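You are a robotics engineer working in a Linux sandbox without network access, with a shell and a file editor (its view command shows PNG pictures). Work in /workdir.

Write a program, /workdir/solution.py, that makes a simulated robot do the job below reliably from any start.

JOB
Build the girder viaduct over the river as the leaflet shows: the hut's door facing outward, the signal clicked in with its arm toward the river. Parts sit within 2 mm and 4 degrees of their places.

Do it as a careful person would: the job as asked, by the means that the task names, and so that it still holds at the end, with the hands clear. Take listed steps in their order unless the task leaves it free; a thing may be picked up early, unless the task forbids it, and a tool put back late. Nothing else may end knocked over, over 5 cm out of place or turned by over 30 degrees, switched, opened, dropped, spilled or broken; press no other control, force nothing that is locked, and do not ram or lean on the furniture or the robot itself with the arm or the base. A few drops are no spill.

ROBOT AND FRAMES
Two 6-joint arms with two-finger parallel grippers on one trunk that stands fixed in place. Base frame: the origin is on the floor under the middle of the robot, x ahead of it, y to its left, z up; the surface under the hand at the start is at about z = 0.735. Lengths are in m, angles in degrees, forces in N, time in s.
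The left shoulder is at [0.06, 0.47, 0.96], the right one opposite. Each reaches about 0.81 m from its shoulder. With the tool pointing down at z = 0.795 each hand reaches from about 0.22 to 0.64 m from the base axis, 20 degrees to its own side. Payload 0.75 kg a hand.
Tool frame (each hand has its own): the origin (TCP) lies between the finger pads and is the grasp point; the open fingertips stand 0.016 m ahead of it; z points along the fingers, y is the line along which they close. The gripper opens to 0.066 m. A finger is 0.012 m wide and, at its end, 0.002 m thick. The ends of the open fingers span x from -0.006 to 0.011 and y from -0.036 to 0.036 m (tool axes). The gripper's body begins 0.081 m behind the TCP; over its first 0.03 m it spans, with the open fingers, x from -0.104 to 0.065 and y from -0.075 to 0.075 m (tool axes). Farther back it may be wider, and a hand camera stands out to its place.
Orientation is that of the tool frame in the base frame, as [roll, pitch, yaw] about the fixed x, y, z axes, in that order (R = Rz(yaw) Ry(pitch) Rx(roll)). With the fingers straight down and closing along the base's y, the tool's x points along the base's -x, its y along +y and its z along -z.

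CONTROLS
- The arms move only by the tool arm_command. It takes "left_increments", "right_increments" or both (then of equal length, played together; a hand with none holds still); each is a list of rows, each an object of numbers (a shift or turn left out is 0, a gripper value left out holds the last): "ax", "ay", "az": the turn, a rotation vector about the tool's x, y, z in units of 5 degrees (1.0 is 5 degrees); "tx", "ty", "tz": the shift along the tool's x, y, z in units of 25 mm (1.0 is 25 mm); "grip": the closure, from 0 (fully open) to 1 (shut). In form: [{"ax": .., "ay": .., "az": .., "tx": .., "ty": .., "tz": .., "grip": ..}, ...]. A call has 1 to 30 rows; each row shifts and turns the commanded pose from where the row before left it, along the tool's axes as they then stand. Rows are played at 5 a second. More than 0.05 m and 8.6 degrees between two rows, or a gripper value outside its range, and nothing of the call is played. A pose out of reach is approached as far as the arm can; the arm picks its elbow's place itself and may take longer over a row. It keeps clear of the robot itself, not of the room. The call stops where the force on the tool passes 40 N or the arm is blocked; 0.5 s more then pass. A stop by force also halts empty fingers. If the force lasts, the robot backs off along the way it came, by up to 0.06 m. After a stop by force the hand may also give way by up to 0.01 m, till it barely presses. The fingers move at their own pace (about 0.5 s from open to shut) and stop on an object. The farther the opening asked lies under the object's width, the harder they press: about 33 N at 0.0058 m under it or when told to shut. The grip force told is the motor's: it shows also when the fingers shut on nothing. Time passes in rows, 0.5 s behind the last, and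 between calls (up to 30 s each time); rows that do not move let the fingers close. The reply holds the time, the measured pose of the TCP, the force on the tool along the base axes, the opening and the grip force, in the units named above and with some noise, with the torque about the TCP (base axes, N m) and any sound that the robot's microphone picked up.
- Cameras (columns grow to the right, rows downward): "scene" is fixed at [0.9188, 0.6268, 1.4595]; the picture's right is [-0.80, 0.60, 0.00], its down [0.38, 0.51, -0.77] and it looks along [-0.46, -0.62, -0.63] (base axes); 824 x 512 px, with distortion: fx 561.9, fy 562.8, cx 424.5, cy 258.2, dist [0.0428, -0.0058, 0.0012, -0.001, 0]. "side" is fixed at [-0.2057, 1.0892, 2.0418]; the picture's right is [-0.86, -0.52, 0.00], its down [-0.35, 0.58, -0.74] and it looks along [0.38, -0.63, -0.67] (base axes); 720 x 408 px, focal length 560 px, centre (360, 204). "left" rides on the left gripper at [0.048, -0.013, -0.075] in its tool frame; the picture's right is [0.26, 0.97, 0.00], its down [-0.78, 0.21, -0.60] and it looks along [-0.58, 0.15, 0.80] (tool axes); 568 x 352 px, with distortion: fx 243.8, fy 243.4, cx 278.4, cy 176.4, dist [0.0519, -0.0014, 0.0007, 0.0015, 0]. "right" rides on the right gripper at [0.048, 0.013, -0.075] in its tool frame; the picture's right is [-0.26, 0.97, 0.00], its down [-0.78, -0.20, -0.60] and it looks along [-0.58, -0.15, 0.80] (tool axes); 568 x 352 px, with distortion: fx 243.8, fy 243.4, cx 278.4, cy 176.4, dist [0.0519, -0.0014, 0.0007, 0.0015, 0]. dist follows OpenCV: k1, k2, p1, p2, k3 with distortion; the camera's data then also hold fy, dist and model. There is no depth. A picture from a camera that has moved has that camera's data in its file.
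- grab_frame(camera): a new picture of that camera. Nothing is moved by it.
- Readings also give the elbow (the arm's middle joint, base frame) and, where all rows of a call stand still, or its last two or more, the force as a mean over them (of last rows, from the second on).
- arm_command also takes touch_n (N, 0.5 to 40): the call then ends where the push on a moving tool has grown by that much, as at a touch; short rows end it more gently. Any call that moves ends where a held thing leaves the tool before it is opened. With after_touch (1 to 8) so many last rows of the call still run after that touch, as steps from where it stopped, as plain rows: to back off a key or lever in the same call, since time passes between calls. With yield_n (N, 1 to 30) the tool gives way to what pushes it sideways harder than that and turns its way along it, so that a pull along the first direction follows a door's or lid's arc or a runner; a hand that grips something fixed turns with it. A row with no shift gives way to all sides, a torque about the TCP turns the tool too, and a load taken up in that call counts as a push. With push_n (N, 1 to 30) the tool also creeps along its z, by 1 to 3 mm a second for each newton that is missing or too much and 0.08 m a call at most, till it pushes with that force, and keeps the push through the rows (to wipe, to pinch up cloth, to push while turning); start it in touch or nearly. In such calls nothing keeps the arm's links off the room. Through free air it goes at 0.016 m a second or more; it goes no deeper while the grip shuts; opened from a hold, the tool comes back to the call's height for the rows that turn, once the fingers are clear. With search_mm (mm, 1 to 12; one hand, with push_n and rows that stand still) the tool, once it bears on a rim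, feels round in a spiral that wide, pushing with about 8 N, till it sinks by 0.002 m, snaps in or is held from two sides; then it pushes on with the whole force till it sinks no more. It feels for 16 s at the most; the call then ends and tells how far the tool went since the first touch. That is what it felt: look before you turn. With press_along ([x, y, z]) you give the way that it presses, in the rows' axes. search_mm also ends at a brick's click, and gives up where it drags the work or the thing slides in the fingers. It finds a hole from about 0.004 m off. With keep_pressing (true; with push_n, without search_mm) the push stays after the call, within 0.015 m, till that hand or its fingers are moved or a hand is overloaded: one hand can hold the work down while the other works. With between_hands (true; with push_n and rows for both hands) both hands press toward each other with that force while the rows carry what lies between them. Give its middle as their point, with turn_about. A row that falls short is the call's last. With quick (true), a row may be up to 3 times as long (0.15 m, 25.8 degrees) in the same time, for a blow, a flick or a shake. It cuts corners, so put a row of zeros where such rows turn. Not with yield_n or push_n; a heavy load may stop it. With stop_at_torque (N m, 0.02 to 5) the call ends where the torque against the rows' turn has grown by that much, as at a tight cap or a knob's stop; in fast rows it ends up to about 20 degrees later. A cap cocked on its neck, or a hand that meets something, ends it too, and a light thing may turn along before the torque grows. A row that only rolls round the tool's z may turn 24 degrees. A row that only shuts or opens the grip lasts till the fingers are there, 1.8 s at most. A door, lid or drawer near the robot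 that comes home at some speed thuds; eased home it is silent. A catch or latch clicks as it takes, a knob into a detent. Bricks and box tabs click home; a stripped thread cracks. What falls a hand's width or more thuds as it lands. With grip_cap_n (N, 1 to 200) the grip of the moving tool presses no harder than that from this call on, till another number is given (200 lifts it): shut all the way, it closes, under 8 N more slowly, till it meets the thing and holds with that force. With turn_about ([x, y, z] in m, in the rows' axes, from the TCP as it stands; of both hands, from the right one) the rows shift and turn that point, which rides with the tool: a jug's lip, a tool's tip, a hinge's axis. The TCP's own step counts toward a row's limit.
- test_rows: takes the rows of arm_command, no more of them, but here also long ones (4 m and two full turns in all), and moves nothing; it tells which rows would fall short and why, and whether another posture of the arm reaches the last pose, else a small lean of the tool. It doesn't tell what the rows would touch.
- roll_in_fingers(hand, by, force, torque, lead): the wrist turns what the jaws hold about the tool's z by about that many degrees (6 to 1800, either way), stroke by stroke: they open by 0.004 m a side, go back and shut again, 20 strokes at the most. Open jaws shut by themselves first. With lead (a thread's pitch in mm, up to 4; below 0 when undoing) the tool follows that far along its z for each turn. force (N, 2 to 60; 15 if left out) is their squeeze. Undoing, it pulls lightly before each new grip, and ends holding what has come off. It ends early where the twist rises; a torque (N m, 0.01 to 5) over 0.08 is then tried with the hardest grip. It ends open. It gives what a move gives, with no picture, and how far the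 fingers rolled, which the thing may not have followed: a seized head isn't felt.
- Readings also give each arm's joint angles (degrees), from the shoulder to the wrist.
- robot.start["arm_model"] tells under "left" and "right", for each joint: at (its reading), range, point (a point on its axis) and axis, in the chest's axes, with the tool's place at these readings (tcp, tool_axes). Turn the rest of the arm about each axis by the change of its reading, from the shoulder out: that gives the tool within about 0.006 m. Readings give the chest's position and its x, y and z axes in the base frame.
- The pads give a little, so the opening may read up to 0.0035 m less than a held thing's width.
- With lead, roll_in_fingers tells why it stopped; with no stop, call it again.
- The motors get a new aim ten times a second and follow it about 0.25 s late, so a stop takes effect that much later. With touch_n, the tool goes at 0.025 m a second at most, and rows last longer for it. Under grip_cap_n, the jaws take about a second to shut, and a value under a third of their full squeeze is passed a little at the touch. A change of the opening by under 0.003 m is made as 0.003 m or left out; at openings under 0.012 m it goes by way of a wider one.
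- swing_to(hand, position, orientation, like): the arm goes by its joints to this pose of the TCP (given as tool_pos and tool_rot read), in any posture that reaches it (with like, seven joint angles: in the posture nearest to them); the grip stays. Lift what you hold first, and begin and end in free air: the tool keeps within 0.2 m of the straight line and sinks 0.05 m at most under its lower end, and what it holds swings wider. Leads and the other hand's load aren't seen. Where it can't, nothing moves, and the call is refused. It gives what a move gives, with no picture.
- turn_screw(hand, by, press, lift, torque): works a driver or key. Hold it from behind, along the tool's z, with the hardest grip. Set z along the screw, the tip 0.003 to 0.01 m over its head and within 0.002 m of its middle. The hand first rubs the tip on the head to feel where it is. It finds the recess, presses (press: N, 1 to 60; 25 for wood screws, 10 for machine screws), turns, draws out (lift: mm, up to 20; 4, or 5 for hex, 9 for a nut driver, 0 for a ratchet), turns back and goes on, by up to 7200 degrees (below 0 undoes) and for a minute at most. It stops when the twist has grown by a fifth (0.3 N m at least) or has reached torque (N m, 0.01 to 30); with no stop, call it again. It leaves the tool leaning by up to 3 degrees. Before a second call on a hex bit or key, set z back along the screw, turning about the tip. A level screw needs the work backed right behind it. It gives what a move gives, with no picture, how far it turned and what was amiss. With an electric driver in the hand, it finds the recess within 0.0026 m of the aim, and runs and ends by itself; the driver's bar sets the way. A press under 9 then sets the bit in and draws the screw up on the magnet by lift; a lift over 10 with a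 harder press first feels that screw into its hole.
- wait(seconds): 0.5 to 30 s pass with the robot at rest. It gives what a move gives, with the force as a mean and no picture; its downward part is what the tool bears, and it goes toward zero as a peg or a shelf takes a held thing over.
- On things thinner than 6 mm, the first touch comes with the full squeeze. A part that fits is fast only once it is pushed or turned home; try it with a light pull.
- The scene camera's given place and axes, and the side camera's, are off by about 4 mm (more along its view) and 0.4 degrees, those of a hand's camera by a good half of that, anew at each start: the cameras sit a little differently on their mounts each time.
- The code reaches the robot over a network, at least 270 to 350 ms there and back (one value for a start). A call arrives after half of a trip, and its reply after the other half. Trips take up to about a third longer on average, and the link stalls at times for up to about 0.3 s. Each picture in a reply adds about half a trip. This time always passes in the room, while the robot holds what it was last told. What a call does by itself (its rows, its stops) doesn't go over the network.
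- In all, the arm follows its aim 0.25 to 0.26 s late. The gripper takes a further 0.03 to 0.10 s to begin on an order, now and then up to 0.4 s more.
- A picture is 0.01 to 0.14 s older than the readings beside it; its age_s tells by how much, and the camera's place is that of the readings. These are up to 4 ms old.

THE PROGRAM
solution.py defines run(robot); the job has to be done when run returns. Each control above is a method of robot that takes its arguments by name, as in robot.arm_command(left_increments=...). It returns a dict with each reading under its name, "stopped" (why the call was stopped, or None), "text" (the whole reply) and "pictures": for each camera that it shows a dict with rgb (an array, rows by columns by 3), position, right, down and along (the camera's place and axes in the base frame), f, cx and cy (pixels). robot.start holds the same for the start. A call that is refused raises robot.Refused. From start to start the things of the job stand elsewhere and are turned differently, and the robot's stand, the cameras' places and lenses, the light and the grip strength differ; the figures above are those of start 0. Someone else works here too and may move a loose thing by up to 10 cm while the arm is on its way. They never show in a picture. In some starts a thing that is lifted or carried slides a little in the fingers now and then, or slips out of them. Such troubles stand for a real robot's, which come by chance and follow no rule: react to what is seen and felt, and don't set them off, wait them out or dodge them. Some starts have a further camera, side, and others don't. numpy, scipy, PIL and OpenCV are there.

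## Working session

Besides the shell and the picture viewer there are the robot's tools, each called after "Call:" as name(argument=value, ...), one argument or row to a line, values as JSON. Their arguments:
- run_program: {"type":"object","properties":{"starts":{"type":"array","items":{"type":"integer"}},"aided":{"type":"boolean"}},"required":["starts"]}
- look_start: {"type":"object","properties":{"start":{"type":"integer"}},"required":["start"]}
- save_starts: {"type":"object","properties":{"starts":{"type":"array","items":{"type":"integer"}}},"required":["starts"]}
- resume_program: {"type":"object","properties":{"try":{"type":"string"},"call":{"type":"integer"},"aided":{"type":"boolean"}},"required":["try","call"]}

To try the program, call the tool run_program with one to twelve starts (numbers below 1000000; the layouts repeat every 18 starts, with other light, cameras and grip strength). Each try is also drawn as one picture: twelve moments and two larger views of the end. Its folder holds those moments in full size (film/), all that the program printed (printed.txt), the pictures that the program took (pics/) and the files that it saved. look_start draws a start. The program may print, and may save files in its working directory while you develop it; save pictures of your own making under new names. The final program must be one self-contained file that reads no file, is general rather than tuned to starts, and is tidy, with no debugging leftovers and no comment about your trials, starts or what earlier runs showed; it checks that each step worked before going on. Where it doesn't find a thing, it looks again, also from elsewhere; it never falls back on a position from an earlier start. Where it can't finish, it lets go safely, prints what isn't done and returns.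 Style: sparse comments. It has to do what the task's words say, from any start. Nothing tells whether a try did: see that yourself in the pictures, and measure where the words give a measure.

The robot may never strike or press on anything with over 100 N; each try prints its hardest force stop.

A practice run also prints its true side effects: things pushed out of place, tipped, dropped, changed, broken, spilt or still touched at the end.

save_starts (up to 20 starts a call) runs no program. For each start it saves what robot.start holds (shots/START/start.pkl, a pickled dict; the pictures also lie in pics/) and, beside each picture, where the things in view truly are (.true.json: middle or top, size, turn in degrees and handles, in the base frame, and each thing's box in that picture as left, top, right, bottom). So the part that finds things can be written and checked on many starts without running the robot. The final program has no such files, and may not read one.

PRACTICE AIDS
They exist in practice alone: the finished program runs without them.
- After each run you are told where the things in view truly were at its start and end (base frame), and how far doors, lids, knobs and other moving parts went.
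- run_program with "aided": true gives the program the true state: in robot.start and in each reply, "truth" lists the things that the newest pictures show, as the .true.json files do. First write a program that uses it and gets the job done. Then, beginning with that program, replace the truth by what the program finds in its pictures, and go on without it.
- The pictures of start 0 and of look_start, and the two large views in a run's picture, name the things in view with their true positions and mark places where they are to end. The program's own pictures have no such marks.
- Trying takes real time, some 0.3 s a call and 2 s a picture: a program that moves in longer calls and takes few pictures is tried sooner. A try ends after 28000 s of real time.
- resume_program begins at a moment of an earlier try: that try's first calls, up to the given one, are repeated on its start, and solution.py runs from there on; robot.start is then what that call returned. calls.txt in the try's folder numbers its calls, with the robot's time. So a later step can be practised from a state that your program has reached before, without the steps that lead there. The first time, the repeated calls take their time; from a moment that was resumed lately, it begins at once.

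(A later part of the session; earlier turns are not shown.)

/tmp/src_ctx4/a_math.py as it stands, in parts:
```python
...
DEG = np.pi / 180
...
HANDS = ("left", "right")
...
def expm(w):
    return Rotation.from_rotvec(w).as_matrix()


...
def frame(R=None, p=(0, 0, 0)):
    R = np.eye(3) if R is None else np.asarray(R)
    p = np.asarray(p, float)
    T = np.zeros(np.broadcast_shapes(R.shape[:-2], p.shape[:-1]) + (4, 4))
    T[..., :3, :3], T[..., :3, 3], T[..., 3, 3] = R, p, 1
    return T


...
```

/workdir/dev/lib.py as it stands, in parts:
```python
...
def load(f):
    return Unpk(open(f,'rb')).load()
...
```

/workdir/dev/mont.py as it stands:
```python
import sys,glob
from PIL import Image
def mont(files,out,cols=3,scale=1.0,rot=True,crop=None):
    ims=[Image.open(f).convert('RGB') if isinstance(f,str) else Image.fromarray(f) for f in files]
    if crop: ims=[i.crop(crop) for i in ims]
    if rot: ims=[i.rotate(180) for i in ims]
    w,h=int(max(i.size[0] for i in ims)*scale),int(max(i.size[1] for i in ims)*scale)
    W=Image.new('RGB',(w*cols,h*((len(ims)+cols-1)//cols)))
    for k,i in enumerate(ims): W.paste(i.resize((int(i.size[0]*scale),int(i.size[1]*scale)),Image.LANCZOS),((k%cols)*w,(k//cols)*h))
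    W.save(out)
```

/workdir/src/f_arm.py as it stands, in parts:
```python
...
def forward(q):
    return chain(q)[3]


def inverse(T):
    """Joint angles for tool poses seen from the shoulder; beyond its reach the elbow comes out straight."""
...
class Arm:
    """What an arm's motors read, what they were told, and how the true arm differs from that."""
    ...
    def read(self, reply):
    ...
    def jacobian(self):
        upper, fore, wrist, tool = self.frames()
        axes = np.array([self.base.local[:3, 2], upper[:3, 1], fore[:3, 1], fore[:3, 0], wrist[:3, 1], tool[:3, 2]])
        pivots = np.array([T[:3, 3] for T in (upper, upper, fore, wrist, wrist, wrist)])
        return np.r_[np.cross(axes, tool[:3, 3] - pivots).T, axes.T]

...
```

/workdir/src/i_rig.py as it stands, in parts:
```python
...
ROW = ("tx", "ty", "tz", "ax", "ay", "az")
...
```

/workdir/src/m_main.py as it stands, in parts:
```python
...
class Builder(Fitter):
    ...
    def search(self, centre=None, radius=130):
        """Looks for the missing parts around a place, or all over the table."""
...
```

View /workdir/start0/pics/000_scene.png

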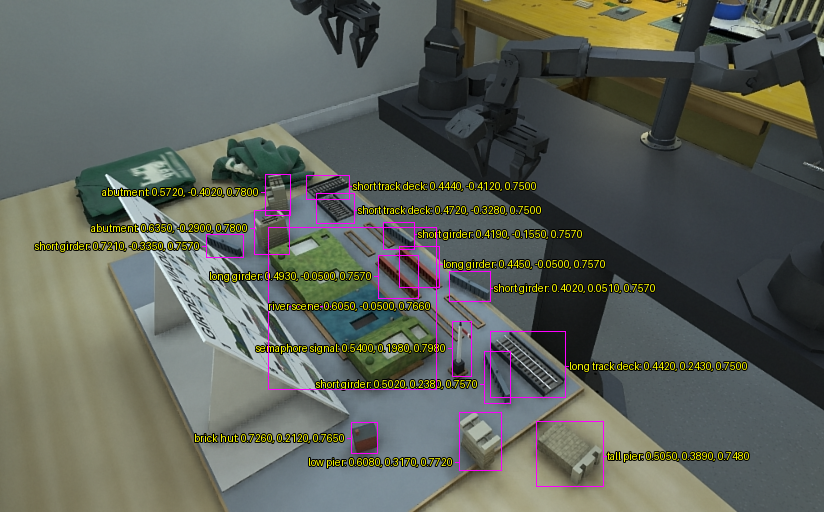

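```bash
cd /workdir; cat dev/tape.py; cat > /tmp/stiff.py <<'E'
import sys; sys.path.insert(0,'/workdir/dev')
from lib import *
for run in ("019_start8","019_start3","019_start4"):
    st,T=pickle.load(open(f"/workdir/runs/{run}/tape.pkl","rb"))
    arms={h:Arm(h,st) for h in HANDS}; cmd={h:forward(arms[h].joints) for h in HANDS}
    R={h:[] for h in HANDS}
    for n,k,r in T:
        if n!='arm_command': continue
        for h in HANDS:
            rows=k.get(h+'_increments')
            if not rows: continue
            for row in rows:
                cmd[h]=cmd[h]@frame(expm(np.array([row[a] for a in ROW[3:]])*5*DEG),np.array([row[a] for a in ROW[:3]])*25)
            a=arms[h]; a.read(r)
            if r['stopped'] or 'out of reach' in r['text'] or 'push_n' in k: cmd[h]=forward(a.joints); continue
            J=a.jacobian(); W=np.r_[np.array(r[h+'_contact_force'])/1000,r[h+'_torque']]
            R[h].append(np.r_[(inverse(cmd[h])-a.joints)/DEG,J.T@W])
    for h in HANDS:
        A=np.array(R[h]); print(run,h,len(A))
        for j in range(6):
            ok=np.abs(A[:,j])<4
            p=np.polyfit(A[ok,j],A[ok,6+j],1); res=A[ok,6+j]-np.polyval(p,A[ok,j])
            print('  j',j,'Nm/deg %.3f off %.2f res %.3f  sd(err deg) %.2f sd(tq) %.2f'%(p[0],p[1],res.std(),A[ok,j].std(),A[ok,6+j].std()))
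E
python /tmp/stiff.py
```

```text
import pickle,sys,numpy as np
from scipy.spatial.transform import Rotation as Ro
np.set_printoptions(suppress=True,precision=1,linewidth=200)
st,T=pickle.load(open('/workdir/runs/%s/tape.pkl'%sys.argv[1],'rb'))
for i in range(int(sys.argv[2]),int(sys.argv[3])+1):
    n,k,r=T[i-1]
    if n!='arm_command': print(i,n,k); continue
    h=[x for x in k if 'incr' in x][0][:-11]; rows=k[h+'_increments']; R=Ro.from_euler('xyz',r[h+'_tool_rot'],degrees=True).as_matrix()
    d=sum(R@np.array([w['tx'],w['ty'],w['tz']])*25 for w in rows)
    print(i,h[0],len(rows),'cmd',d,'pos',np.array(r[h+'_tool_pos'])*1000,'q',np.array(r[h+'_joint angles'])[[0,1,3,4,5,6]],'F',np.array(r[h+'_contact_force']),'w %.1f'%(r[h+'_width']*1000),[l[:200] for l in r['text'].split('\n') if not l.startswith(('left_','right_','chest','clock','left joints','right joints'))] or '')
019_start8 left 224
  j 0 Nm/deg -0.003 off -0.04 res 0.588  sd(err deg) 0.36 sd(tq) 0.59
  j 1 Nm/deg -1.218 off -0.41 res 1.293  sd(err deg) 0.66 sd(tq) 1.52
  j 2 Nm/deg -2.511 off -0.47 res 1.503  sd(err deg) 0.42 sd(tq) 1.83
  j 3 Nm/deg -0.012 off 0.01 res 0.201  sd(err deg) 0.42 sd(tq) 0.20
  j 4 Nm/deg -0.583 off -0.14 res 1.280  sd(err deg) 0.30 sd(tq) 1.29
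  j 5 Nm/deg -0.001 off -0.01 res 0.033  sd(err deg) 0.37 sd(tq) 0.03
019_start8 right 522
  j 0 Nm/deg -1.689 off 0.41 res 0.637  sd(err deg) 0.26 sd(tq) 0.78
  j 1 Nm/deg -1.134 off -1.04 res 1.446  sd(err deg) 0.75 sd(tq) 1.67
  j 2 Nm/deg -1.455 off 0.32 res 1.498  sd(err deg) 0.69 sd(tq) 1.80
  j 3 Nm/deg 0.088 off -0.08 res 0.394  sd(err deg) 0.41 sd(tq) 0.40
  j 4 Nm/deg 0.525 off 0.72 res 1.324  sd(err deg) 0.41 sd(tq) 1.34
  j 5 Nm/deg -0.012 off 0.01 res 0.051  sd(err deg) 0.53 sd(tq) 0.05
019_start3 left 563
  j 0 Nm/deg -0.543 off -0.28 res 0.907  sd(err deg) 0.38 sd(tq) 0.93
  j 1 Nm/deg -0.739 off -0.32 res 1.616  sd(err deg) 0.70 sd(tq) 1.70
  j 2 Nm/deg -1.187 off -0.64 res 1.880  sd(err deg) 0.81 sd(tq) 2.11
  j 3 Nm/deg 0.024 off -0.02 res 0.225  sd(err deg) 0.50 sd(tq) 0.23
  j 4 Nm/deg 0.480 off 0.49 res 1.568  sd(err deg) 0.43 sd(tq) 1.58
  j 5 Nm/deg -0.018 off 0.01 res 0.050  sd(err deg) 0.53 sd(tq) 0.05
019_start3 right 265
  j 0 Nm/deg -0.358 off -0.09 res 0.741  sd(err deg) 0.18 sd(tq) 0.74
  j 1 Nm/deg 0.006 off -0.24 res 1.487  sd(err deg) 1.19 sd(tq) 1.49
  j 2 Nm/deg -1.483 off 0.37 res 2.531  sd(err deg) 0.99 sd(tq) 2.93
  j 3 Nm/deg -0.146 off -0.01 res 0.201  sd(err deg) 0.39 sd(tq) 0.21
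  j 4 Nm/deg 1.172 off -0.05 res 2.595  sd(err deg) 0.67 sd(tq) 2.71
  j 5 Nm/deg 0.002 off -0.00 res 0.039  sd(err deg) 0.37 sd(tq) 0.04
019_start4 left 220
  j 0 Nm/deg 0.096 off -0.06 res 0.587  sd(err deg) 0.29 sd(tq) 0.59
  j 1 Nm/deg -0.672 off -0.53 res 1.503  sd(err deg) 0.75 sd(tq) 1.59
  j 2 Nm/deg -1.120 off -0.25 res 2.049  sd(err deg) 0.70 sd(tq) 2.19
  j 3 Nm/deg -0.008 off 0.02 res 0.212  sd(err deg) 0.35 sd(tq) 0.21
  j 4 Nm/deg -0.414 off 0.11 res 1.594  sd(err deg) 0.61 sd(tq) 1.61
  j 5 Nm/deg -0.011 off -0.01 res 0.035  sd(err deg) 0.41 sd(tq) 0.04
019_start4 right 53
  j 0 Nm/deg 0.033 off -0.06 res 0.721  sd(err deg) 0.24 sd(tq) 0.72
  j 1 Nm/deg -1.063 off -0.06 res 1.200  sd(err deg) 0.58 sd(tq) 1.35
  j 2 Nm/deg -2.309 off 1.12 res 1.895  sd(err deg) 0.52 sd(tq) 2.25
  j 3 Nm/deg 0.024 off -0.07 res 0.259  sd(err deg) 0.42 sd(tq) 0.26
  j 4 Nm/deg -0.888 off 0.15 res 1.582  sd(err deg) 0.31 sd(tq) 1.61
  j 5 Nm/deg -0.020 off -0.00 res 0.040  sd(err deg) 0.35 sd(tq) 0.04
```

```bash
cd /workdir; python - <<'E'
import pickle,glob,collections
C=collections.Counter(); keys=set()
for f in sorted(glob.glob("runs/019*/tape.pkl")):
    st,T=pickle.load(open(f,"rb"))
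    for i,(n,k,r) in enumerate(T):
        keys|=set(r)
        for l in r['text'].split('\n'):
            if not l.startswith(('left_','right_','chest','clock')) and n!='grab_frame': print(f[5:16],i,l[:260])
print(keys)
E
sed -n '/^ 68[4-9]/,$p' runs/019_start8/log.txt | cut -c1-200 | head -30
```

```text
019_start3/ 0 right joints allow a turn about the tool's z of: [170.0, -170.0]
019_start3/ 1 left joints allow a turn about the tool's z of: [220.0, -120.0]
019_start3/ 2 left joints allow a turn about the tool's z of: [220.0, -120.0]
019_start3/ 4 left joints allow a turn about the tool's z of: [180.0, -160.0]
019_start3/ 6 left joints allow a turn about the tool's z of: [170.0, -180.0]
019_start3/ 8 left joints allow a turn about the tool's z of: [90.0, -250.0]
019_start3/ 9 left joints allow a turn about the tool's z of: [90.0, -260.0]
019_start3/ 11 left joints allow a turn about the tool's z of: [30.0, -310.0]
019_start3/ 13 left joints allow a turn about the tool's z of: [100.0, -240.0]
019_start3/ 14 left joints allow a turn about the tool's z of: [240.0, -100.0]
019_start3/ 15 left joints allow a turn about the tool's z of: [310.0, -30.0]
019_start3/ 17 left joints allow a turn about the tool's z of: [210.0, -130.0]
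019_start3/ 18 left joints allow a turn about the tool's z of: [170.0, -170.0]
019_start3/ 19 right joints allow a turn about the tool's z of: [180.0, -160.0]
019_start3/ 21 right joints allow a turn about the tool's z of: [150.0, -190.0]
019_start3/ 23 right joints allow a turn about the tool's z of: [30.0, -310.0]
019_start3/ 24 right joints allow a turn about the tool's z of: [30.0, -310.0]
019_start3/ 26 right joints allow a turn about the tool's z of: [70.0, -280.0]
019_start3/ 28 right joints allow a turn about the tool's z of: [80.0, -270.0]
019_start3/ 30 right joints allow a turn about the tool's z of: [150.0, -190.0]
019_start3/ 31 right joints allow a turn about the tool's z of: [280.0, -60.0]
019_start3/ 32 right joints allow a turn about the tool's z of: [320.0, -20.0]
019_start3/ 34 right joints allow a turn about the tool's z of: [320.0, -30.0]
019_start3/ 36 right joints allow a turn about the tool's z of: [230.0, -110.0]
019_start3/ 38 right joints allow a turn about the tool's z of: [190.0, -150.0]
019_start3/ 39 right joints allow a turn about the tool's z of: [170.0, -170.0]
019_start3/ 41 left joints allow a turn about the tool's z of: [200.0, -140.0]
019_start3/ 43 left joints allow a turn about the tool's z of: [170.0, -170.0]
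019_start3/ 44 right joints allow a turn about the tool's z of: [170.0, -170.0]
019_start3/ 45 right joints allow a turn about the tool's z of: [170.0, -170.0]
019_start3/ 47 right joints allow a turn about the tool's z of: [230.0, -110.0]
019_start3/ 48 right joints allow a turn about the tool's z of: [270.0, -70.0]
019_start3/ 50 right joints allow a turn about the tool's z of: [210.0, -130.0]
019_start3/ 51 right joints allow a turn about the tool's z of: [170.0, -170.0]
019_start3/ 52 left joints allow a turn about the tool's z of: [60.0, -280.0]
019_start3/ 53 left joints allow a turn about the tool's z of: [20.0, -320.0]
019_start3/ 55 left joints allow a turn about the tool's z of: [20.0, -320.0]
019_start3/ 56 left joints allow a turn about the tool's z of: [20.0, -320.0]
019_start3/ 57 left joints allow a turn about the tool's z of: [20.0, -320.0]
019_start3/ 58 left joints allow a turn about the tool's z of: [20.0, -320.0]
019_start3/ 59 left joints allow a turn about the tool's z of: [20.0, -320.0]
019_start3/ 60 left joints allow a turn about the tool's z of: [20.0, -320.0]
019_start3/ 62 left joints allow a turn about the tool's z of: [160.0, -180.0]
019_start3/ 63 left joints allow a turn about the tool's z of: [210.0, -130.0]
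019_start3/ 65 left joints allow a turn about the tool's z of: [210.0, -130.0]
019_start3/ 66 left joints allow a turn about the tool's z of: [210.0, -130.0]
019_start3/ 67 left joints allow a turn about the tool's z of: [210.0, -130.0]
019_start3/ 68 left joints allow a turn about the tool's z of: [210.0, -130.0]
019_start3/ 69 left joints allow a turn about the tool's z of: [210.0, -130.0]
019_start3/ 70 left joints allow a turn about the tool's z of: [210.0, -130.0]
019_start3/ 72 left joints allow a turn about the tool's z of: [210.0, -130.0]
019_start3/ 73 left joints allow a turn about the tool's z of: [210.0, -130.0]
019_start3/ 74 left joints allow a turn about the tool's z of: [210.0, -130.0]
019_start3/ 76 left joints allow a turn about the tool's z of: [280.0, -70.0]
019_start3/ 78 left joints allow a turn about the tool's z of: [280.0, -70.0]
019_start3/ 79 left joints allow a turn about the tool's z of: [280.0, -70.0]
019_start3/ 80 left joints allow a turn about the tool's z of: [280.0, -60.0]
019_start3/ 81 left joints allow a turn about the tool's z of: [280.0, -60.0]
019_start3/ 82 left joints allow a turn about the tool's z of: [280.0, -60.0]
019_start3/ 83 left joints allow a turn about the tool's z of: [270.0, -70.0]
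019_start3/ 85 left joints allow a turn about the tool's z of: [240.0, -100.0]
019_start3/ 87 left joints allow a turn about the tool's z of: [240.0, -100.0]
019_start3/ 88 left joints allow a turn about the tool's z of: [240.0, -100.0]
019_start3/ 89 left joints allow a turn about the tool's z of: [240.0, -100.0]
019_start3/ 90 left joints allow a turn about the tool's z of: [250.0, -100.0]
019_start3/ 91 left joints allow a turn about the tool's z of: [250.0, -100.0]
019_start3/ 92 left joints allow a turn about the tool's z of: [250.0, -100.0]
019_start3/ 94 left joints allow a turn about the tool's z of: [250.0, -100.0]
019_start3/ 95 left joints allow a turn about the tool's z of: [250.0, -100.0]
019_start3/ 96 left joints allow a turn about the tool's z of: [250.0, -90.0]
019_start3/ 98 left joints allow a turn about the tool's z of: [190.0, -150.0]
019_start3/ 99 left joints allow a turn about the tool's z of: [170.0, -170.0]
019_start3/ 100 right joints allow a turn about the tool's z of: [220.0, -120.0]
019_start3/ 101 right joints allow a turn about the tool's z of: [240.0, -100.0]
019_start3/ 103 right joints allow a turn about the tool's z of: [240.0, -110.0]
019_start3/ 104 right joints allow a turn about the tool's z of: [240.0, -110.0]
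019_start3/ 105 right joints allow a turn about the tool's z of: [240.0, -110.0]
019_start3/ 106 right joints allow a turn about the tool's z of: [240.0, -110.0]
019_start3/ 107 right joints allow a turn about the tool's z of: [240.0, -110.0]
019_start3/ 108 right joints allow a turn about the tool's z of: [240.0, -100.0]
019_start3/ 110 right joints allow a turn about the tool's z of: [270.0, -80.0]
019_start3/ 112 left joints allow a turn about the tool's z of: [70.0, -270.0]
019_start3/ 113 left joints allow a turn about the tool's z of: [40.0, -300.0]
019_start3/ 115 left joints allow a turn about the tool's z of: [40.0, -300.0]
019_start3/ 116 left joints allow a turn about the tool's z of: [40.0, -300.0]
019_start3/ 117 left joints allow a turn about the tool's z of: [40.0, -300.0]
019_start3/ 118 left joints allow a turn about the tool's z of: [40.0, -300.0]
019_start3/ 119 left joints allow a turn about the tool's z of: [40.0, -300.0]
019_start3/ 120 right joints allow a turn about the tool's z of: [270.0, -80.0]
019_start3/ 121 right joints allow a turn about the tool's z of: [270.0, -80.0]
019_start3/ 123 right joints allow a turn about the tool's z of: [220.0, -120.0]
019_start3/ 124 right joints allow a turn about the tool's z of: [170.0, -170.0]
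019_start3/ 125 left joints allow a turn about the tool's z of: [130.0, -220.0]
019_start3/ 126 left joints allow a turn about the tool's z of: [230.0, -110.0]
019_start3/ 128 left joints allow a turn about the tool's z of: [230.0, -110.0]
019_start3/ 129 left joints allow a turn about the tool's z of: [230.0, -110.0]
019_start3/ 130 left joints allow a turn about the tool's z of: [230.0, -110.0]
019_start3/ 131 left joints allow a turn about the tool's z of: [240.0, -110.0]
019_start3/ 132 left joints allow a turn about the tool's z of: [240.0, -110.0]
019_start3/ 133 left joints allow a turn about the tool's z of: [230.0, -110.0]
019_start3/ 135 left joints allow a turn about the tool's z of: [230.0, -110.0]
019_start3/ 136 left joints allow a turn about the tool's z of: [230.0, -110.0]
019_start3/ 137 left joints allow a turn about the tool's z of: [240.0, -110.0]
019_start3/ 138 left joints allow a turn about the tool's z of: [240.0, -110.0]
019_start3/ 139 left joints allow a turn about the tool's z of: [240.0, -110.0]
019_start3/ 141 left joints allow a turn about the tool's z of: [240.0, -110.0]
019_start3/ 142 left joints allow a turn about the tool's z of: [240.0, -110.0]
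019_start3/ 143 left joints allow a turn about the tool's z of: [230.0, -110.0]
019_start3/ 145 left joints allow a turn about the tool's z of: [170.0, -170.0]
019_start3/ 146 right joints allow a turn about the tool's z of: [180.0, -160.0]
019_start3/ 147 right joints allow a turn about the tool's z of: [180.0, -160.0]
019_start3/ 149 right joints allow a turn about the tool's z of: [180.0, -160.0]
019_start3/ 150 right joints allow a turn about the tool's z of: [180.0, -160.0]
019_start3/ 151 right joints allow a turn about the tool's z of: [180.0, -160.0]
019_start3/ 152 right joints allow a turn about the tool's z of: [180.0, -160.0]
019_start3/ 153 right joints allow a turn about the tool's z of: [180.0, -160.0]
019_start3/ 154 right joints allow a turn about the tool's z of: [180.0, -160.0]
019_start3/ 156 right joints allow a turn about the tool's z of: [230.0, -110.0]
019_start3/ 158 right joints allow a turn about the tool's z of: [230.0, -110.0]
019_start3/ 159 right joints allow a turn about the tool's z of: [240.0, -110.0]
019_start3/ 160 right joints allow a turn about the tool's z of: [240.0, -110.0]
019_start3/ 161 right joints allow a turn about the tool's z of: [240.0, -110.0]
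019_start3/ 162 right joints allow a turn about the tool's z of: [240.0, -110.0]
019_start3/ 163 right joints allow a turn about the tool's z of: [240.0, -110.0]
019_start3/ 165 right joints allow a turn about the tool's z of: [240.0, -110.0]
019_start3/ 166 right joints allow a turn about the tool's z of: [240.0, -110.0]
019_start3/ 167 right joints allow a turn about the tool's z of: [230.0, -110.0]
019_start3/ 169 right joints allow a turn about the tool's z of: [170.0, -170.0]
019_start3/ 170 right joints allow a turn about the tool's z of: [170.0, -170.0]
019_start3/ 171 left joints allow a turn about the tool's z of: [80.0, -260.0]
019_start3/ 172 left joints allow a turn about the tool's z of: [80.0, -260.0]
019_start3/ 174 left joints allow a turn about the tool's z of: [80.0, -260.0]
019_start3/ 175 left joints allow a turn about the tool's z of: [80.0, -260.0]
019_start3/ 176 left joints allow a turn about the tool's z of: [80.0, -260.0]
019_start3/ 177 left joints allow a turn about the tool's z of: [80.0, -260.0]
019_start3/ 178 left joints allow a turn about the tool's z of: [80.0, -260.0]
019_start3/ 179 left joints allow a turn about the tool's z of: [80.0, -260.0]
019_start3/ 181 left joints allow a turn about the tool's z of: [100.0, -240.0]
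019_start3/ 183 left joints allow a turn about the tool's z of: [100.0, -240.0]
019_start3/ 184 left joints allow a turn about the tool's z of: [100.0, -240.0]
019_start3/ 185 left joints allow a turn about the tool's z of: [100.0, -240.0]
019_start3/ 186 left joints allow a turn about the tool's z of: [100.0, -240.0]
019_start3/ 187 left joints allow a turn about the tool's z of: [100.0, -240.0]
019_start3/ 188 left joints allow a turn about the tool's z of: [100.0, -240.0]
019_start3/ 190 left joints allow a turn about the tool's z of: [100.0, -240.0]
019_start3/ 191 left joints allow a turn about the tool's z of: [100.0, -240.0]
019_start3/ 192 left joints allow a turn about the tool's z of: [100.0, -240.0]
019_start3/ 193 left joints allow a turn about the tool's z of: [100.0, -240.0]
019_start3/ 194 left joints allow a turn about the tool's z of: [100.0, -240.0]
019_start3/ 196 left joints allow a turn about the tool's z of: [100.0, -240.0]
019_start3/ 198 left joints allow a turn about the tool's z of: [100.0, -240.0]
019_start3/ 199 left joints allow a turn about the tool's z of: [100.0, -240.0]
019_start3/ 200 left joints allow a turn about the tool's z of: [100.0, -240.0]
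019_start3/ 201 left joints allow a turn about the tool's z of: [100.0, -240.0]
019_start3/ 202 left joints allow a turn about the tool's z of: [100.0, -240.0]
019_start3/ 204 left joints allow a turn about the tool's z of: [100.0, -240.0]
019_start3/ 206 left joints allow a turn about the tool's z of: [100.0, -240.0]
019_start3/ 207 left joints allow a turn about the tool's z of: [100.0, -240.0]
019_start3/ 208 left joints allow a turn about the tool's z of: [100.0, -240.0]
019_start3/ 209 left joints allow a turn about the tool's z of: [100.0, -240.0]
019_start3/ 210 left joints allow a turn about the tool's z of: [100.0, -240.0]
019_start3/ 211 left joints allow a turn about the tool's z of: [100.0, -240.0]
019_start3/ 213 left joints allow a turn about the tool's z of: [110.0, -240.0]
019_start3/ 215 left joints allow a turn about the tool's z of: [100.0, -240.0]
019_start3/ 216 left joints allow a turn about the tool's z of: [100.0, -240.0]
019_start3/ 217 left joints allow a turn about the tool's z of: [100.0, -240.0]
019_start3/ 218 left joints allow a turn about the tool's z of: [100.0, -240.0]
019_start3/ 219 left joints allow a turn about the tool's z of: [100.0, -240.0]
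019_start3/ 221 left joints allow a turn about the tool's z of: [110.0, -240.0]
019_start3/ 223 left joints allow a turn about the tool's z of: [110.0, -230.0]
019_start3/ 224 left joints allow a turn about the tool's z of: [110.0, -240.0]
019_start3/ 225 left joints allow a turn about the tool's z of: [110.0, -230.0]
019_start3/ 226 left joints allow a turn about the tool's z of: [110.0, -240.0]
019_start3/ 227 left joints allow a turn about the tool's z of: [110.0, -240.0]
019_start3/ 228 left joints allow a turn about the tool's z of: [110.0, -240.0]
019_start3/ 230 left joints allow a turn about the tool's z of: [110.0, -230.0]
019_start3/ 231 left joints allow a turn about the tool's z of: [110.0, -230.0]
019_start3/ 232 left joints allow a turn about the tool's z of: [110.0, -230.0]
019_start3/ 233 left joints allow a turn about the tool's z of: [110.0, -230.0]
019_start3/ 234 left joints allow a turn about the tool's z of: [110.0, -240.0]
019_start3/ 235 left joints allow a turn about the tool's z of: [110.0, -240.0]
019_start3/ 237 left joints allow a turn about the tool's z of: [110.0, -230.0]
019_start3/ 239 left joints allow a turn about the tool's z of: [110.0, -230.0]
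019_start3/ 240 left joints allow a turn about the tool's z of: [110.0, -230.0]
019_start3/ 241 left joints allow a turn about the tool's z of: [110.0, -230.0]
019_start3/ 242 left joints allow a turn about the tool's z of: [110.0, -230.0]
019_start3/ 243 left joints allow a turn about the tool's z of: [110.0, -230.0]
019_start3/ 245 left joints allow a turn about the tool's z of: [110.0, -230.0]
019_start3/ 247 left joints allow a turn about the tool's z of: [110.0, -230.0]
< truncated lines 190-1710 >
...nts allow a turn about the tool's z of: [310.0, -30.0]
019_start8/ 753 right joints allow a turn about the tool's z of: [310.0, -30.0]
019_start8/ 754 right joints allow a turn about the tool's z of: [310.0, -30.0]
019_start8/ 755 right joints allow a turn about the tool's z of: [310.0, -30.0]
019_start8/ 756 right joints allow a turn about the tool's z of: [310.0, -30.0]
019_start8/ 757 right joints allow a turn about the tool's z of: [310.0, -30.0]
019_start8/ 758 right joints allow a turn about the tool's z of: [310.0, -30.0]
019_start8/ 760 right joints allow a turn about the tool's z of: [320.0, -30.0]
019_start8/ 761 right joints allow a turn about the tool's z of: [320.0, -30.0]
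019_start8/ 762 right joints allow a turn about the tool's z of: [320.0, -30.0]
019_start8/ 763 right joints allow a turn about the tool's z of: [320.0, -30.0]
019_start8/ 764 right joints allow a turn about the tool's z of: [320.0, -20.0]
019_start8/ 765 right joints allow a turn about the tool's z of: [320.0, -30.0]
019_start8/ 767 right joints allow a turn about the tool's z of: [320.0, -20.0]
019_start8/ 768 right joints allow a turn about the tool's z of: [320.0, -20.0]
019_start8/ 769 right joints allow a turn about the tool's z of: [320.0, -20.0]
019_start8/ 770 right joints allow a turn about the tool's z of: [320.0, -20.0]
019_start8/ 771 right joints allow a turn about the tool's z of: [320.0, -20.0]
019_start8/ 772 right joints allow a turn about the tool's z of: [320.0, -20.0]
019_start8/ 774 right joints allow a turn about the tool's z of: [320.0, -20.0]
019_start8/ 775 right joints allow a turn about the tool's z of: [320.0, -20.0]
019_start8/ 776 right joints allow a turn about the tool's z of: [320.0, -20.0]
019_start8/ 777 right joints allow a turn about the tool's z of: [320.0, -20.0]
019_start8/ 778 right joints allow a turn about the tool's z of: [320.0, -20.0]
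019_start8/ 779 right joints allow a turn about the tool's z of: [320.0, -20.0]
019_start8/ 781 right joints allow a turn about the tool's z of: [320.0, -20.0]
019_start8/ 782 right joints allow a turn about the tool's z of: [320.0, -20.0]
019_start8/ 783 right joints allow a turn about the tool's z of: [320.0, -20.0]
019_start8/ 784 right joints allow a turn about the tool's z of: [320.0, -20.0]
019_start8/ 785 right joints allow a turn about the tool's z of: [320.0, -20.0]
019_start8/ 786 right joints allow a turn about the tool's z of: [320.0, -20.0]
019_start8/ 788 right joints allow a turn about the tool's z of: [320.0, -20.0]
019_start8/ 789 right joints allow a turn about the tool's z of: [320.0, -20.0]
019_start8/ 790 right joints allow a turn about the tool's z of: [320.0, -20.0]
019_start8/ 791 right joints allow a turn about the tool's z of: [320.0, -20.0]
019_start8/ 792 right joints allow a turn about the tool's z of: [320.0, -20.0]
019_start8/ 793 right joints allow a turn about the tool's z of: [320.0, -20.0]
019_start8/ 794 right joints allow a turn about the tool's z of: [320.0, -20.0]
019_start8/ 796 right joints allow a turn about the tool's z of: [320.0, -20.0]
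019_start8/ 797 right joints allow a turn about the tool's z of: [320.0, -20.0]
019_start8/ 798 right joints allow a turn about the tool's z of: [320.0, -20.0]
019_start8/ 799 right joints allow a turn about the tool's z of: [320.0, -20.0]
019_start8/ 800 right joints allow a turn about the tool's z of: [320.0, -20.0]
019_start8/ 801 right joints allow a turn about the tool's z of: [320.0, -20.0]
019_start8/ 803 right joints allow a turn about the tool's z of: [320.0, -20.0]
019_start8/ 804 right joints allow a turn about the tool's z of: [320.0, -20.0]
019_start8/ 805 right joints allow a turn about the tool's z of: [320.0, -20.0]
019_start8/ 806 right joints allow a turn about the tool's z of: [320.0, -20.0]
019_start8/ 807 right joints allow a turn about the tool's z of: [320.0, -20.0]
019_start8/ 809 right joints allow a turn about the tool's z of: [320.0, -20.0]
019_start8/ 810 right joints allow a turn about the tool's z of: [320.0, -20.0]
019_start8/ 811 right joints allow a turn about the tool's z of: [320.0, -20.0]
019_start8/ 812 right joints allow a turn about the tool's z of: [320.0, -20.0]
019_start8/ 813 right joints allow a turn about the tool's z of: [320.0, -20.0]
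019_start8/ 815 right joints allow a turn about the tool's z of: [320.0, -20.0]
019_start8/ 816 right joints allow a turn about the tool's z of: [320.0, -20.0]
019_start8/ 817 right joints allow a turn about the tool's z of: [320.0, -20.0]
019_start8/ 818 right joints allow a turn about the tool's z of: [320.0, -20.0]
019_start8/ 819 right joints allow a turn about the tool's z of: [320.0, -20.0]
019_start8/ 820 right joints allow a turn about the tool's z of: [320.0, -20.0]
019_start8/ 822 right joints allow a turn about the tool's z of: [320.0, -20.0]
019_start8/ 823 right joints allow a turn about the tool's z of: [320.0, -20.0]
019_start8/ 824 right joints allow a turn about the tool's z of: [320.0, -20.0]
019_start8/ 825 right joints allow a turn about the tool's z of: [320.0, -20.0]
019_start8/ 826 right joints allow a turn about the tool's z of: [320.0, -20.0]
019_start8/ 828 right joints allow a turn about the tool's z of: [320.0, -20.0]
019_start8/ 829 right joints allow a turn about the tool's z of: [320.0, -20.0]
019_start8/ 830 right joints allow a turn about the tool's z of: [320.0, -20.0]
019_start8/ 831 right joints allow a turn about the tool's z of: [320.0, -20.0]
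019_start8/ 832 right joints allow a turn about the tool's z of: [320.0, -20.0]
019_start8/ 834 right joints allow a turn about the tool's z of: [320.0, -20.0]
019_start8/ 835 right joints allow a turn about the tool's z of: [320.0, -20.0]
019_start8/ 836 right joints allow a turn about the tool's z of: [320.0, -20.0]
019_start8/ 837 right joints allow a turn about the tool's z of: [320.0, -20.0]
019_start8/ 838 right joints allow a turn about the tool's z of: [320.0, -20.0]
019_start8/ 840 right joints allow a turn about the tool's z of: [320.0, -20.0]
019_start8/ 841 right joints allow a turn about the tool's z of: [320.0, -20.0]
019_start8/ 842 right joints allow a turn about the tool's z of: [320.0, -20.0]
019_start8/ 843 right joints allow a turn about the tool's z of: [320.0, -20.0]
019_start8/ 844 right joints allow a turn about the tool's z of: [320.0, -20.0]
019_start8/ 846 right joints allow a turn about the tool's z of: [320.0, -20.0]
019_start8/ 847 right joints allow a turn about the tool's z of: [320.0, -20.0]
019_start8/ 848 right joints allow a turn about the tool's z of: [320.0, -20.0]
019_start8/ 849 right joints allow a turn about the tool's z of: [320.0, -20.0]
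019_start8/ 850 right joints allow a turn about the tool's z of: [320.0, -20.0]
019_start8/ 852 right joints allow a turn about the tool's z of: [320.0, -20.0]
019_start8/ 853 right joints allow a turn about the tool's z of: [320.0, -20.0]
019_start8/ 854 right joints allow a turn about the tool's z of: [320.0, -20.0]
019_start8/ 855 right joints allow a turn about the tool's z of: [320.0, -20.0]
019_start8/ 856 right joints allow a turn about the tool's z of: [320.0, -20.0]
019_start8/ 858 right joints allow a turn about the tool's z of: [320.0, -20.0]
019_start8/ 859 right joints allow a turn about the tool's z of: [320.0, -20.0]
019_start8/ 860 right joints allow a turn about the tool's z of: [320.0, -20.0]
019_start8/ 861 right joints allow a turn about the tool's z of: [320.0, -20.0]
019_start8/ 862 right joints allow a turn about the tool's z of: [320.0, -20.0]
019_start8/ 864 right joints allow a turn about the tool's z of: [320.0, -20.0]
019_start8/ 865 right joints allow a turn about the tool's z of: [320.0, -20.0]
019_start8/ 866 right joints allow a turn about the tool's z of: [320.0, -20.0]
019_start8/ 867 right joints allow a turn about the tool's z of: [320.0, -20.0]
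019_start8/ 868 right joints allow a turn about the tool's z of: [320.0, -20.0]
019_start8/ 870 right joints allow a turn about the tool's z of: [320.0, -20.0]
019_start8/ 871 right joints allow a turn about the tool's z of: [320.0, -20.0]
019_start8/ 872 right joints allow a turn about the tool's z of: [320.0, -20.0]
019_start8/ 873 right joints allow a turn about the tool's z of: [320.0, -20.0]
019_start8/ 874 right joints allow a turn about the tool's z of: [320.0, -20.0]
019_start8/ 876 right joints allow a turn about the tool's z of: [320.0, -20.0]
019_start8/ 877 right joints allow a turn about the tool's z of: [320.0, -20.0]
019_start8/ 878 right joints allow a turn about the tool's z of: [320.0, -20.0]
019_start8/ 879 right joints allow a turn about the tool's z of: [320.0, -20.0]
019_start8/ 880 right joints allow a turn about the tool's z of: [320.0, -20.0]
019_start8/ 881 right joints allow a turn about the tool's z of: [320.0, -20.0]
019_start8/ 883 right joints allow a turn about the tool's z of: [320.0, -20.0]
019_start8/ 884 right joints allow a turn about the tool's z of: [320.0, -20.0]
019_start8/ 885 right joints allow a turn about the tool's z of: [320.0, -20.0]
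019_start8/ 886 right joints allow a turn about the tool's z of: [320.0, -20.0]
019_start8/ 887 right joints allow a turn about the tool's z of: [330.0, -20.0]
019_start8/ 888 right joints allow a turn about the tool's z of: [320.0, -20.0]
019_start8/ 890 right joints allow a turn about the tool's z of: [320.0, -20.0]
019_start8/ 891 right joints allow a turn about the tool's z of: [320.0, -20.0]
019_start8/ 892 right joints allow a turn about the tool's z of: [320.0, -20.0]
019_start8/ 893 right joints allow a turn about the tool's z of: [330.0, -20.0]
019_start8/ 894 right joints allow a turn about the tool's z of: [320.0, -20.0]
019_start8/ 896 right joints allow a turn about the tool's z of: [320.0, -20.0]
019_start8/ 897 right joints allow a turn about the tool's z of: [320.0, -20.0]
019_start8/ 898 right joints allow a turn about the tool's z of: [320.0, -20.0]
019_start8/ 899 right joints allow a turn about the tool's z of: [320.0, -20.0]
019_start8/ 900 right joints allow a turn about the tool's z of: [320.0, -20.0]
019_start8/ 902 right joints allow a turn about the tool's z of: [320.0, -20.0]
019_start8/ 903 right joints allow a turn about the tool's z of: [320.0, -20.0]
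019_start8/ 904 right joints allow a turn about the tool's z of: [320.0, -20.0]
019_start8/ 905 right joints allow a turn about the tool's z of: [330.0, -20.0]
019_start8/ 906 right joints allow a turn about the tool's z of: [320.0, -20.0]
019_start8/ 908 right joints allow a turn about the tool's z of: [320.0, -20.0]
019_start8/ 909 right joints allow a turn about the tool's z of: [320.0, -20.0]
019_start8/ 910 right joints allow a turn about the tool's z of: [320.0, -20.0]
019_start8/ 911 right joints allow a turn about the tool's z of: [330.0, -20.0]
019_start8/ 912 right joints allow a turn about the tool's z of: [320.0, -20.0]
019_start8/ 914 right joints allow a turn about the tool's z of: [320.0, -20.0]
019_start8/ 915 right joints allow a turn about the tool's z of: [320.0, -20.0]
019_start8/ 916 right joints allow a turn about the tool's z of: [320.0, -20.0]
019_start8/ 917 right joints allow a turn about the tool's z of: [330.0, -20.0]
019_start8/ 918 right joints allow a turn about the tool's z of: [320.0, -20.0]
019_start8/ 920 right joints allow a turn about the tool's z of: [320.0, -20.0]
019_start8/ 921 right joints allow a turn about the tool's z of: [320.0, -20.0]
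019_start8/ 922 right joints allow a turn about the tool's z of: [320.0, -20.0]
019_start8/ 923 right joints allow a turn about the tool's z of: [330.0, -20.0]
019_start8/ 924 right joints allow a turn about the tool's z of: [330.0, -20.0]
019_start8/ 925 right joints allow a turn about the tool's z of: [330.0, -20.0]
019_start8/ 927 right joints allow a turn about the tool's z of: [330.0, -10.0]
019_start8/ 927 heard: snap
019_start8/ 929 right joints allow a turn about the tool's z of: [330.0, -10.0]
019_start8/ 932 right joints allow a turn about the tool's z of: [330.0, -10.0]
019_start8/ 933 right joints allow a turn about the tool's z of: [330.0, -10.0]
019_start8/ 934 right joints allow a turn about the tool's z of: [330.0, -10.0]
019_start8/ 934 stops so far: 1, the hardest at 40 N
019_start8/ 934 stopped in row 3 (right hand): the force on the tool passed its limit at 40 N (the readings are from after the stop); the commanded pose is now the measured one
{'left_tool_rot', 'left_contact_force', 'right_tool_rot', "right joints allow a turn about the tool's z of", 'right_width', 'heard', 'left_width', 'chest axes', 'taken', 'right_torque', 'text', 'right_mean force', 'left_elbow', 'left_torque', 'right_contact_force', 'stops so far', 'stopped', 'left_tool_pos', 'right_tool_pos', 'chest position', 'right_elbow', 'left_mean force', 'left_grip_force', 'stopped in row 2 (left hand)', "left joints allow a turn about the tool's z of", 'stopped in row 3 (right hand)', 'right_grip_force', 'right_joint angles', 'clock', 'pictures', 'left_joint angles', 'left hand out of reach, approached as far as the arm can'}
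 684  1372 1674 look left 0.73 hut 0.68 moved 0.1 -0.0 -0.4 0.2 -0.2 0.0 [('signal', 0.48)]
 684  1372 1674    misfit 0.0 -0.2 0.4 -0.3 0.2 0.0
 684  1372 1674 dumped s14
 684  1372 1674 PLAN 14 signal r w4 c[0, 0, 82] > lean 0 tilt 50 lee 36 gap 7 cost 9.9
 689  1399 1698 look right 0.74 signal 0.75 moved -0.4 0.2 1.4 1.3 0.9 2.6 
 694  1409 1708 shut 3.4 4.5 [ 0.5 -0.3  0.2]
 696  1411 1715 look right 0.77 signal 0.68 moved -1.0 1.8 2.1 -0.7 -1.4 1.0 
 696  1411 1715 PLAN 14 signal r w3 c[-1, 0, 83] > lean 0 tilt 48 lee 36 gap 7 cost 0.6
 699  1420 1729 look right 0.75 signal 0.69 moved 1.8 -2.0 -1.9 0.5 1.7 -1.1 
 700  1424 1734    top 2.5 -1.8 18.9 0.2 0.2 -0.6
 701  1425 1736        14.5 1.6 -0.3 14.6 0.2 0.4 -0.7
 702  1426 1737        11.5 0.3 -0.1 11.0 0.2 0.4 -0.8
 703  1427 1739        8.5 0.1 0.3 10.2 0.2 0.3 -0.9
 704  1429 1744        2.5 0.8 5.0 9.4 1.1 0.2 -1.0
 706  1432 1751 look right 0.75 signal 0.7 moved 0.4 -1.2 -0.9 0.8 0.4 -0.4 
 706  1432 1752    top 2.9 -3.0 18.0 -0.3 -0.2 -0.9
 707  1434 1754        14.5 1.4 -1.2 15.1 -0.4 -0.6 -0.8
 708  1436 1756        11.5 0.6 0.1 11.7 -0.5 -0.6 -0.7
 709  1436 1758        8.5 0.3 0.3 9.4 -0.4 -0.7 -0.9
 710  1438 1762        2.5 1.0 5.3 8.8 0.5 -0.7 -1.1
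 712  1441 1769 look right 0.75 signal 0.69 moved 0.1 -0.6 -0.8 0.3 0.1 -0.2 
 712  1441 1769    top 3.6 -1.8 19.8 0.2 -0.3 -0.6
 713  1443 1772        14.5 1.2 -0.8 13.3 0.1 -0.4 -0.7
 714  1444 1773        11.5 0.3 -1.3 12.1 0.0 -0.4 -0.7
 715  1446 1775        8.5 0.2 0.4 9.1 0.1 -0.4 -0.8
 716  1447 1779        2.5 0.2 5.5 7.8 0.8 -0.4 -1.0
 718  1450 1786 look right 0.75 signal 0.67 moved 1.4 -0.5 -3.0 0.2 1.9 -0.3 
 718  1450 1786    top 3.1 -5.1 18.9 -1.6 -0.1 -0.5
 719  1453 1790    top 1.6 -0.7 19.8 -0.1 0.0 0.4
 720  1454 1792        14.5 1.6 -1.1 14.3 -0.3 -0.0 0.4
```

```bash
cd /workdir; awk '$1>=916 && $1<=932' runs/019_start8/log.txt | grep -v -E "^(left|right|chest|stop|heard)" | cut -c1-150; awk '$1>=700 && $1<=924' runs/019_start8/log.txt | grep -E "  2.5 " | cut -c1-70 | awk '{printf "%s:(%s %s %s) ",$1,$5,$6,$7}'; ls runs/019_start8/o09*.jpg
```

```text
 916  1750 2262        11.5 0.4 0.3 11.5 0.3 -0.2 0.2
 917  1751 2263        8.5 0.1 -0.1 8.4 0.3 -0.1 0.1
 918  1752 2266        2.5 0.2 -0.5 5.4 0.7 -0.1 0.1
 920  1756 2272 look right 0.73 signal 0.74 moved 0.0 0.0 0.0 0.0 -0.0 -0.0 
 920  1756 2272    top -0.8 2.5 19.7 -0.1 -0.0 0.1
 921  1758 2275        14.5 0.5 0.7 14.0 -0.2 0.0 -0.0
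 922  1759 2276        11.5 0.2 0.3 11.5 -0.2 -0.1 -0.0
 923  1760 2278        8.5 0.7 0.3 8.5 -0.2 0.0 -0.1
 924  1761 2280        2.5 0.6 0.9 4.6 0.0 -0.4 0.1
 925  1763 2284        -1 0.5 0.5 0.4 0.3 -0.4 0.0
 926  1766 2292 STOP right clock: 1765.5
 927  1766 2294 look right 0.73 signal 0.71 moved 0.7 -0.2 3.8 0.5 -2.4 -0.1 
 927  1766 2294    click 10 2.0 5.3 0.9 3.4 -0.3 -0.2
 928  1769 2305 STOP right clock: 1769.3
 929  1769 2308 look right 0.72 signal 0.73 moved 0.5 -0.8 3.8 0.8 -2.5 -0.6 
 929  1769 2308    click 20 2.9 10.2 -0.1 6.8 -1.2 -0.9
 930  1773 2318 STOP right clock: 1773.1
 931  1773 2320 look right 0.7 signal 0.74 moved 0.5 0.2 2.3 0.1 -1.7 0.3 
 931  1773 2320    click 30 3.7 14.7 -8.1 9.2 -1.5 -0.7
 932  1773 2323 look right 0.69 signal 0.74 moved 0.2 0.0 1.6 0.0 -0.9 0.1 
 932  1773 2323    proud -6.66 3.6 16.5 -8.1 10.1 -1.3 -0.6
 932  1773 2323 IN signal after 7
704:(0.8 5.0 9.4) 710:(1.0 5.3 8.8) 716:(0.2 5.5 7.8) 723:(0.5 5.2 7.5) 730:(-0.2 4.9 7.9) 737:(-0.8 6.7 8.1) 744:(-0.4 6.9 7.4) 751:(0.9 4.3 8.4) 758:(1.6 1.9 9.1) 765:(1.5 2.0 9.1) 772:(1.0 1.0 9.0) 779:(1.0 0.2 8.5) 786:(1.5 0.4 7.8) 793:(1.0 -0.3 7.1) 801:(0.4 0.1 6.9) 807:(1.1 -0.2 7.0) 813:(0.6 0.1 6.5) 820:(0.8 -0.0 6.6) 826:(0.6 -0.3 6.4) 832:(0.9 0.0 6.6) 838:(0.6 0.1 6.2) 844:(0.7 0.2 6.4) 850:(0.9 -0.0 5.8) 856:(1.3 -0.6 5.9) 862:(1.0 -0.1 6.1) 868:(0.8 0.4 5.8) 874:(0.5 0.0 5.8) 880:(0.6 -0.1 5.8) 888:(0.1 0.3 5.9) 894:(0.6 -0.4 5.9) 900:(-0.1 -0.2 5.7) 906:(-0.1 0.2 5.6) 912:(1.0 -0.0 5.0) 918:(0.2 -0.5 5.4) 924:(0.6 0.9 4.6) runs/019_start8/o0902.jpg
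runs/019_start8/o0908.jpg
runs/019_start8/o0914.jpg
runs/019_start8/o0920.jpg
runs/019_start8/o0927.jpg
runs/019_start8/o0929.jpg
runs/019_start8/o0931.jpg
runs/019_start8/o0932.jpg
```

```bash
cd /workdir; python - <<'E'
import re,collections,numpy as np
D=collections.defaultdict(list); O=collections.defaultdict(list)
for r in ("019_start8","019_start3"):
    L=open(f"runs/{r}/log.txt").read().split("\n"); 
    for i,l in enumerate(L):
        m=re.search(r"look (\w+) (\S+) ([a-z ]+) (\S+) moved",l)
        if m:
            nxt=" ".join(L[i+1:i+3]); ph="take" if "shut" in L[i+1] else "free" if "misfit" in L[i+1] else "held"
            D[m[3],ph].append(float(m[4]) if m[4]!='None' else -1)
            for k,v in re.findall(r"\('([a-z ]+)', ([\d.]+)\)",l):
                if k!=m[3]: O[k].append(float(v))
for k in sorted(D): a=np.array(D[k]); print(k,len(a),np.quantile(a,[0,.1,.5]).round(2))
for k in O: a=np.array(O[k]); print('other',k,len(a),np.sort(a)[:6],np.median(a))
E
for r in 019_start8 019_start3; do grep -E "IN " runs/$r/log.txt | awk '{printf "%s%s:%s ", $5,$6,$NF}'; echo; done
```

```text
('abutment', 'free') 4 [0.78 0.78 0.78]
('abutment', 'held') 17 [0.7  0.72 0.79]
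('abutment', 'take') 5 [0.73 0.75 0.8 ]
('hut', 'free') 2 [0.68 0.69 0.74]
('hut', 'held') 7 [0.71 0.73 0.78]
('hut', 'take') 2 [0.74 0.75 0.78]
('long deck', 'free') 2 [0.82 0.82 0.82]
('long deck', 'held') 8 [0.79 0.8  0.81]
('long deck', 'take') 2 [0.82 0.82 0.82]
('long girder', 'free') 4 [0.61 0.65 0.76]
('long girder', 'held') 43 [0.65 0.71 0.73]
('long girder', 'take') 4 [0.74 0.75 0.76]
('low pier', 'free') 2 [0.73 0.73 0.74]
('low pier', 'held') 16 [0.66 0.69 0.72]
('low pier', 'take') 3 [0.74 0.75 0.77]
('short deck', 'free') 4 [0.82 0.82 0.82]
('short deck', 'held') 60 [0.78 0.78 0.79]
('short deck', 'take') 5 [0.79 0.81 0.83]
('short girder', 'free') 8 [0.69 0.73 0.79]
('short girder', 'held') 58 [0.7  0.74 0.76]
('short girder', 'take') 8 [0.73 0.74 0.78]
('signal', 'held') 91 [0.37 0.68 0.71]
('signal', 'take') 4 [0.45 0.53 0.74]
('tall pier', 'free') 2 [0.74 0.74 0.76]
('tall pier', 'held') 21 [0.69 0.71 0.75]
('tall pier', 'take') 2 [0.72 0.72 0.74]
other signal 2 [0.48 0.49] 0.485
other low pier 2 [0.48 0.49] 0.485
other tall pier 8 [0.39 0.44 0.48 0.48 0.48 0.48] 0.48
other short girder 3 [0.4  0.4  0.47] 0.4
other short deck 4 [0.35 0.36 0.38 0.44] 0.37
other long girder 2 [0.49 0.49] 0.49
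other abutment 28 [0.39 0.41 0.41 0.41 0.41 0.42] 0.45
other hut 2 [0.4  0.45] 0.42500000000000004
tallpier:2 lowpier:9 abutmentafter:3 abutmentafter:1 longgirder:9 longgirder:4 shortgirder:2 shortgirder:2 shortgirder:2 shortgirder:1 longdeck:1 shortdeck:1 shortdeck:2 hutafter:1 signalafter:7 
tallpier:1 lowpier:1 abutmentafter:2 abutmentafter:1 longgirder:11 longgirder:1 shortgirder:2 shortgirder:4 shortgirder:6 shortgirder:2 longdeck:3 shortdeck:2 shortdeck:12 hutafter:2 signalafter:1 
```

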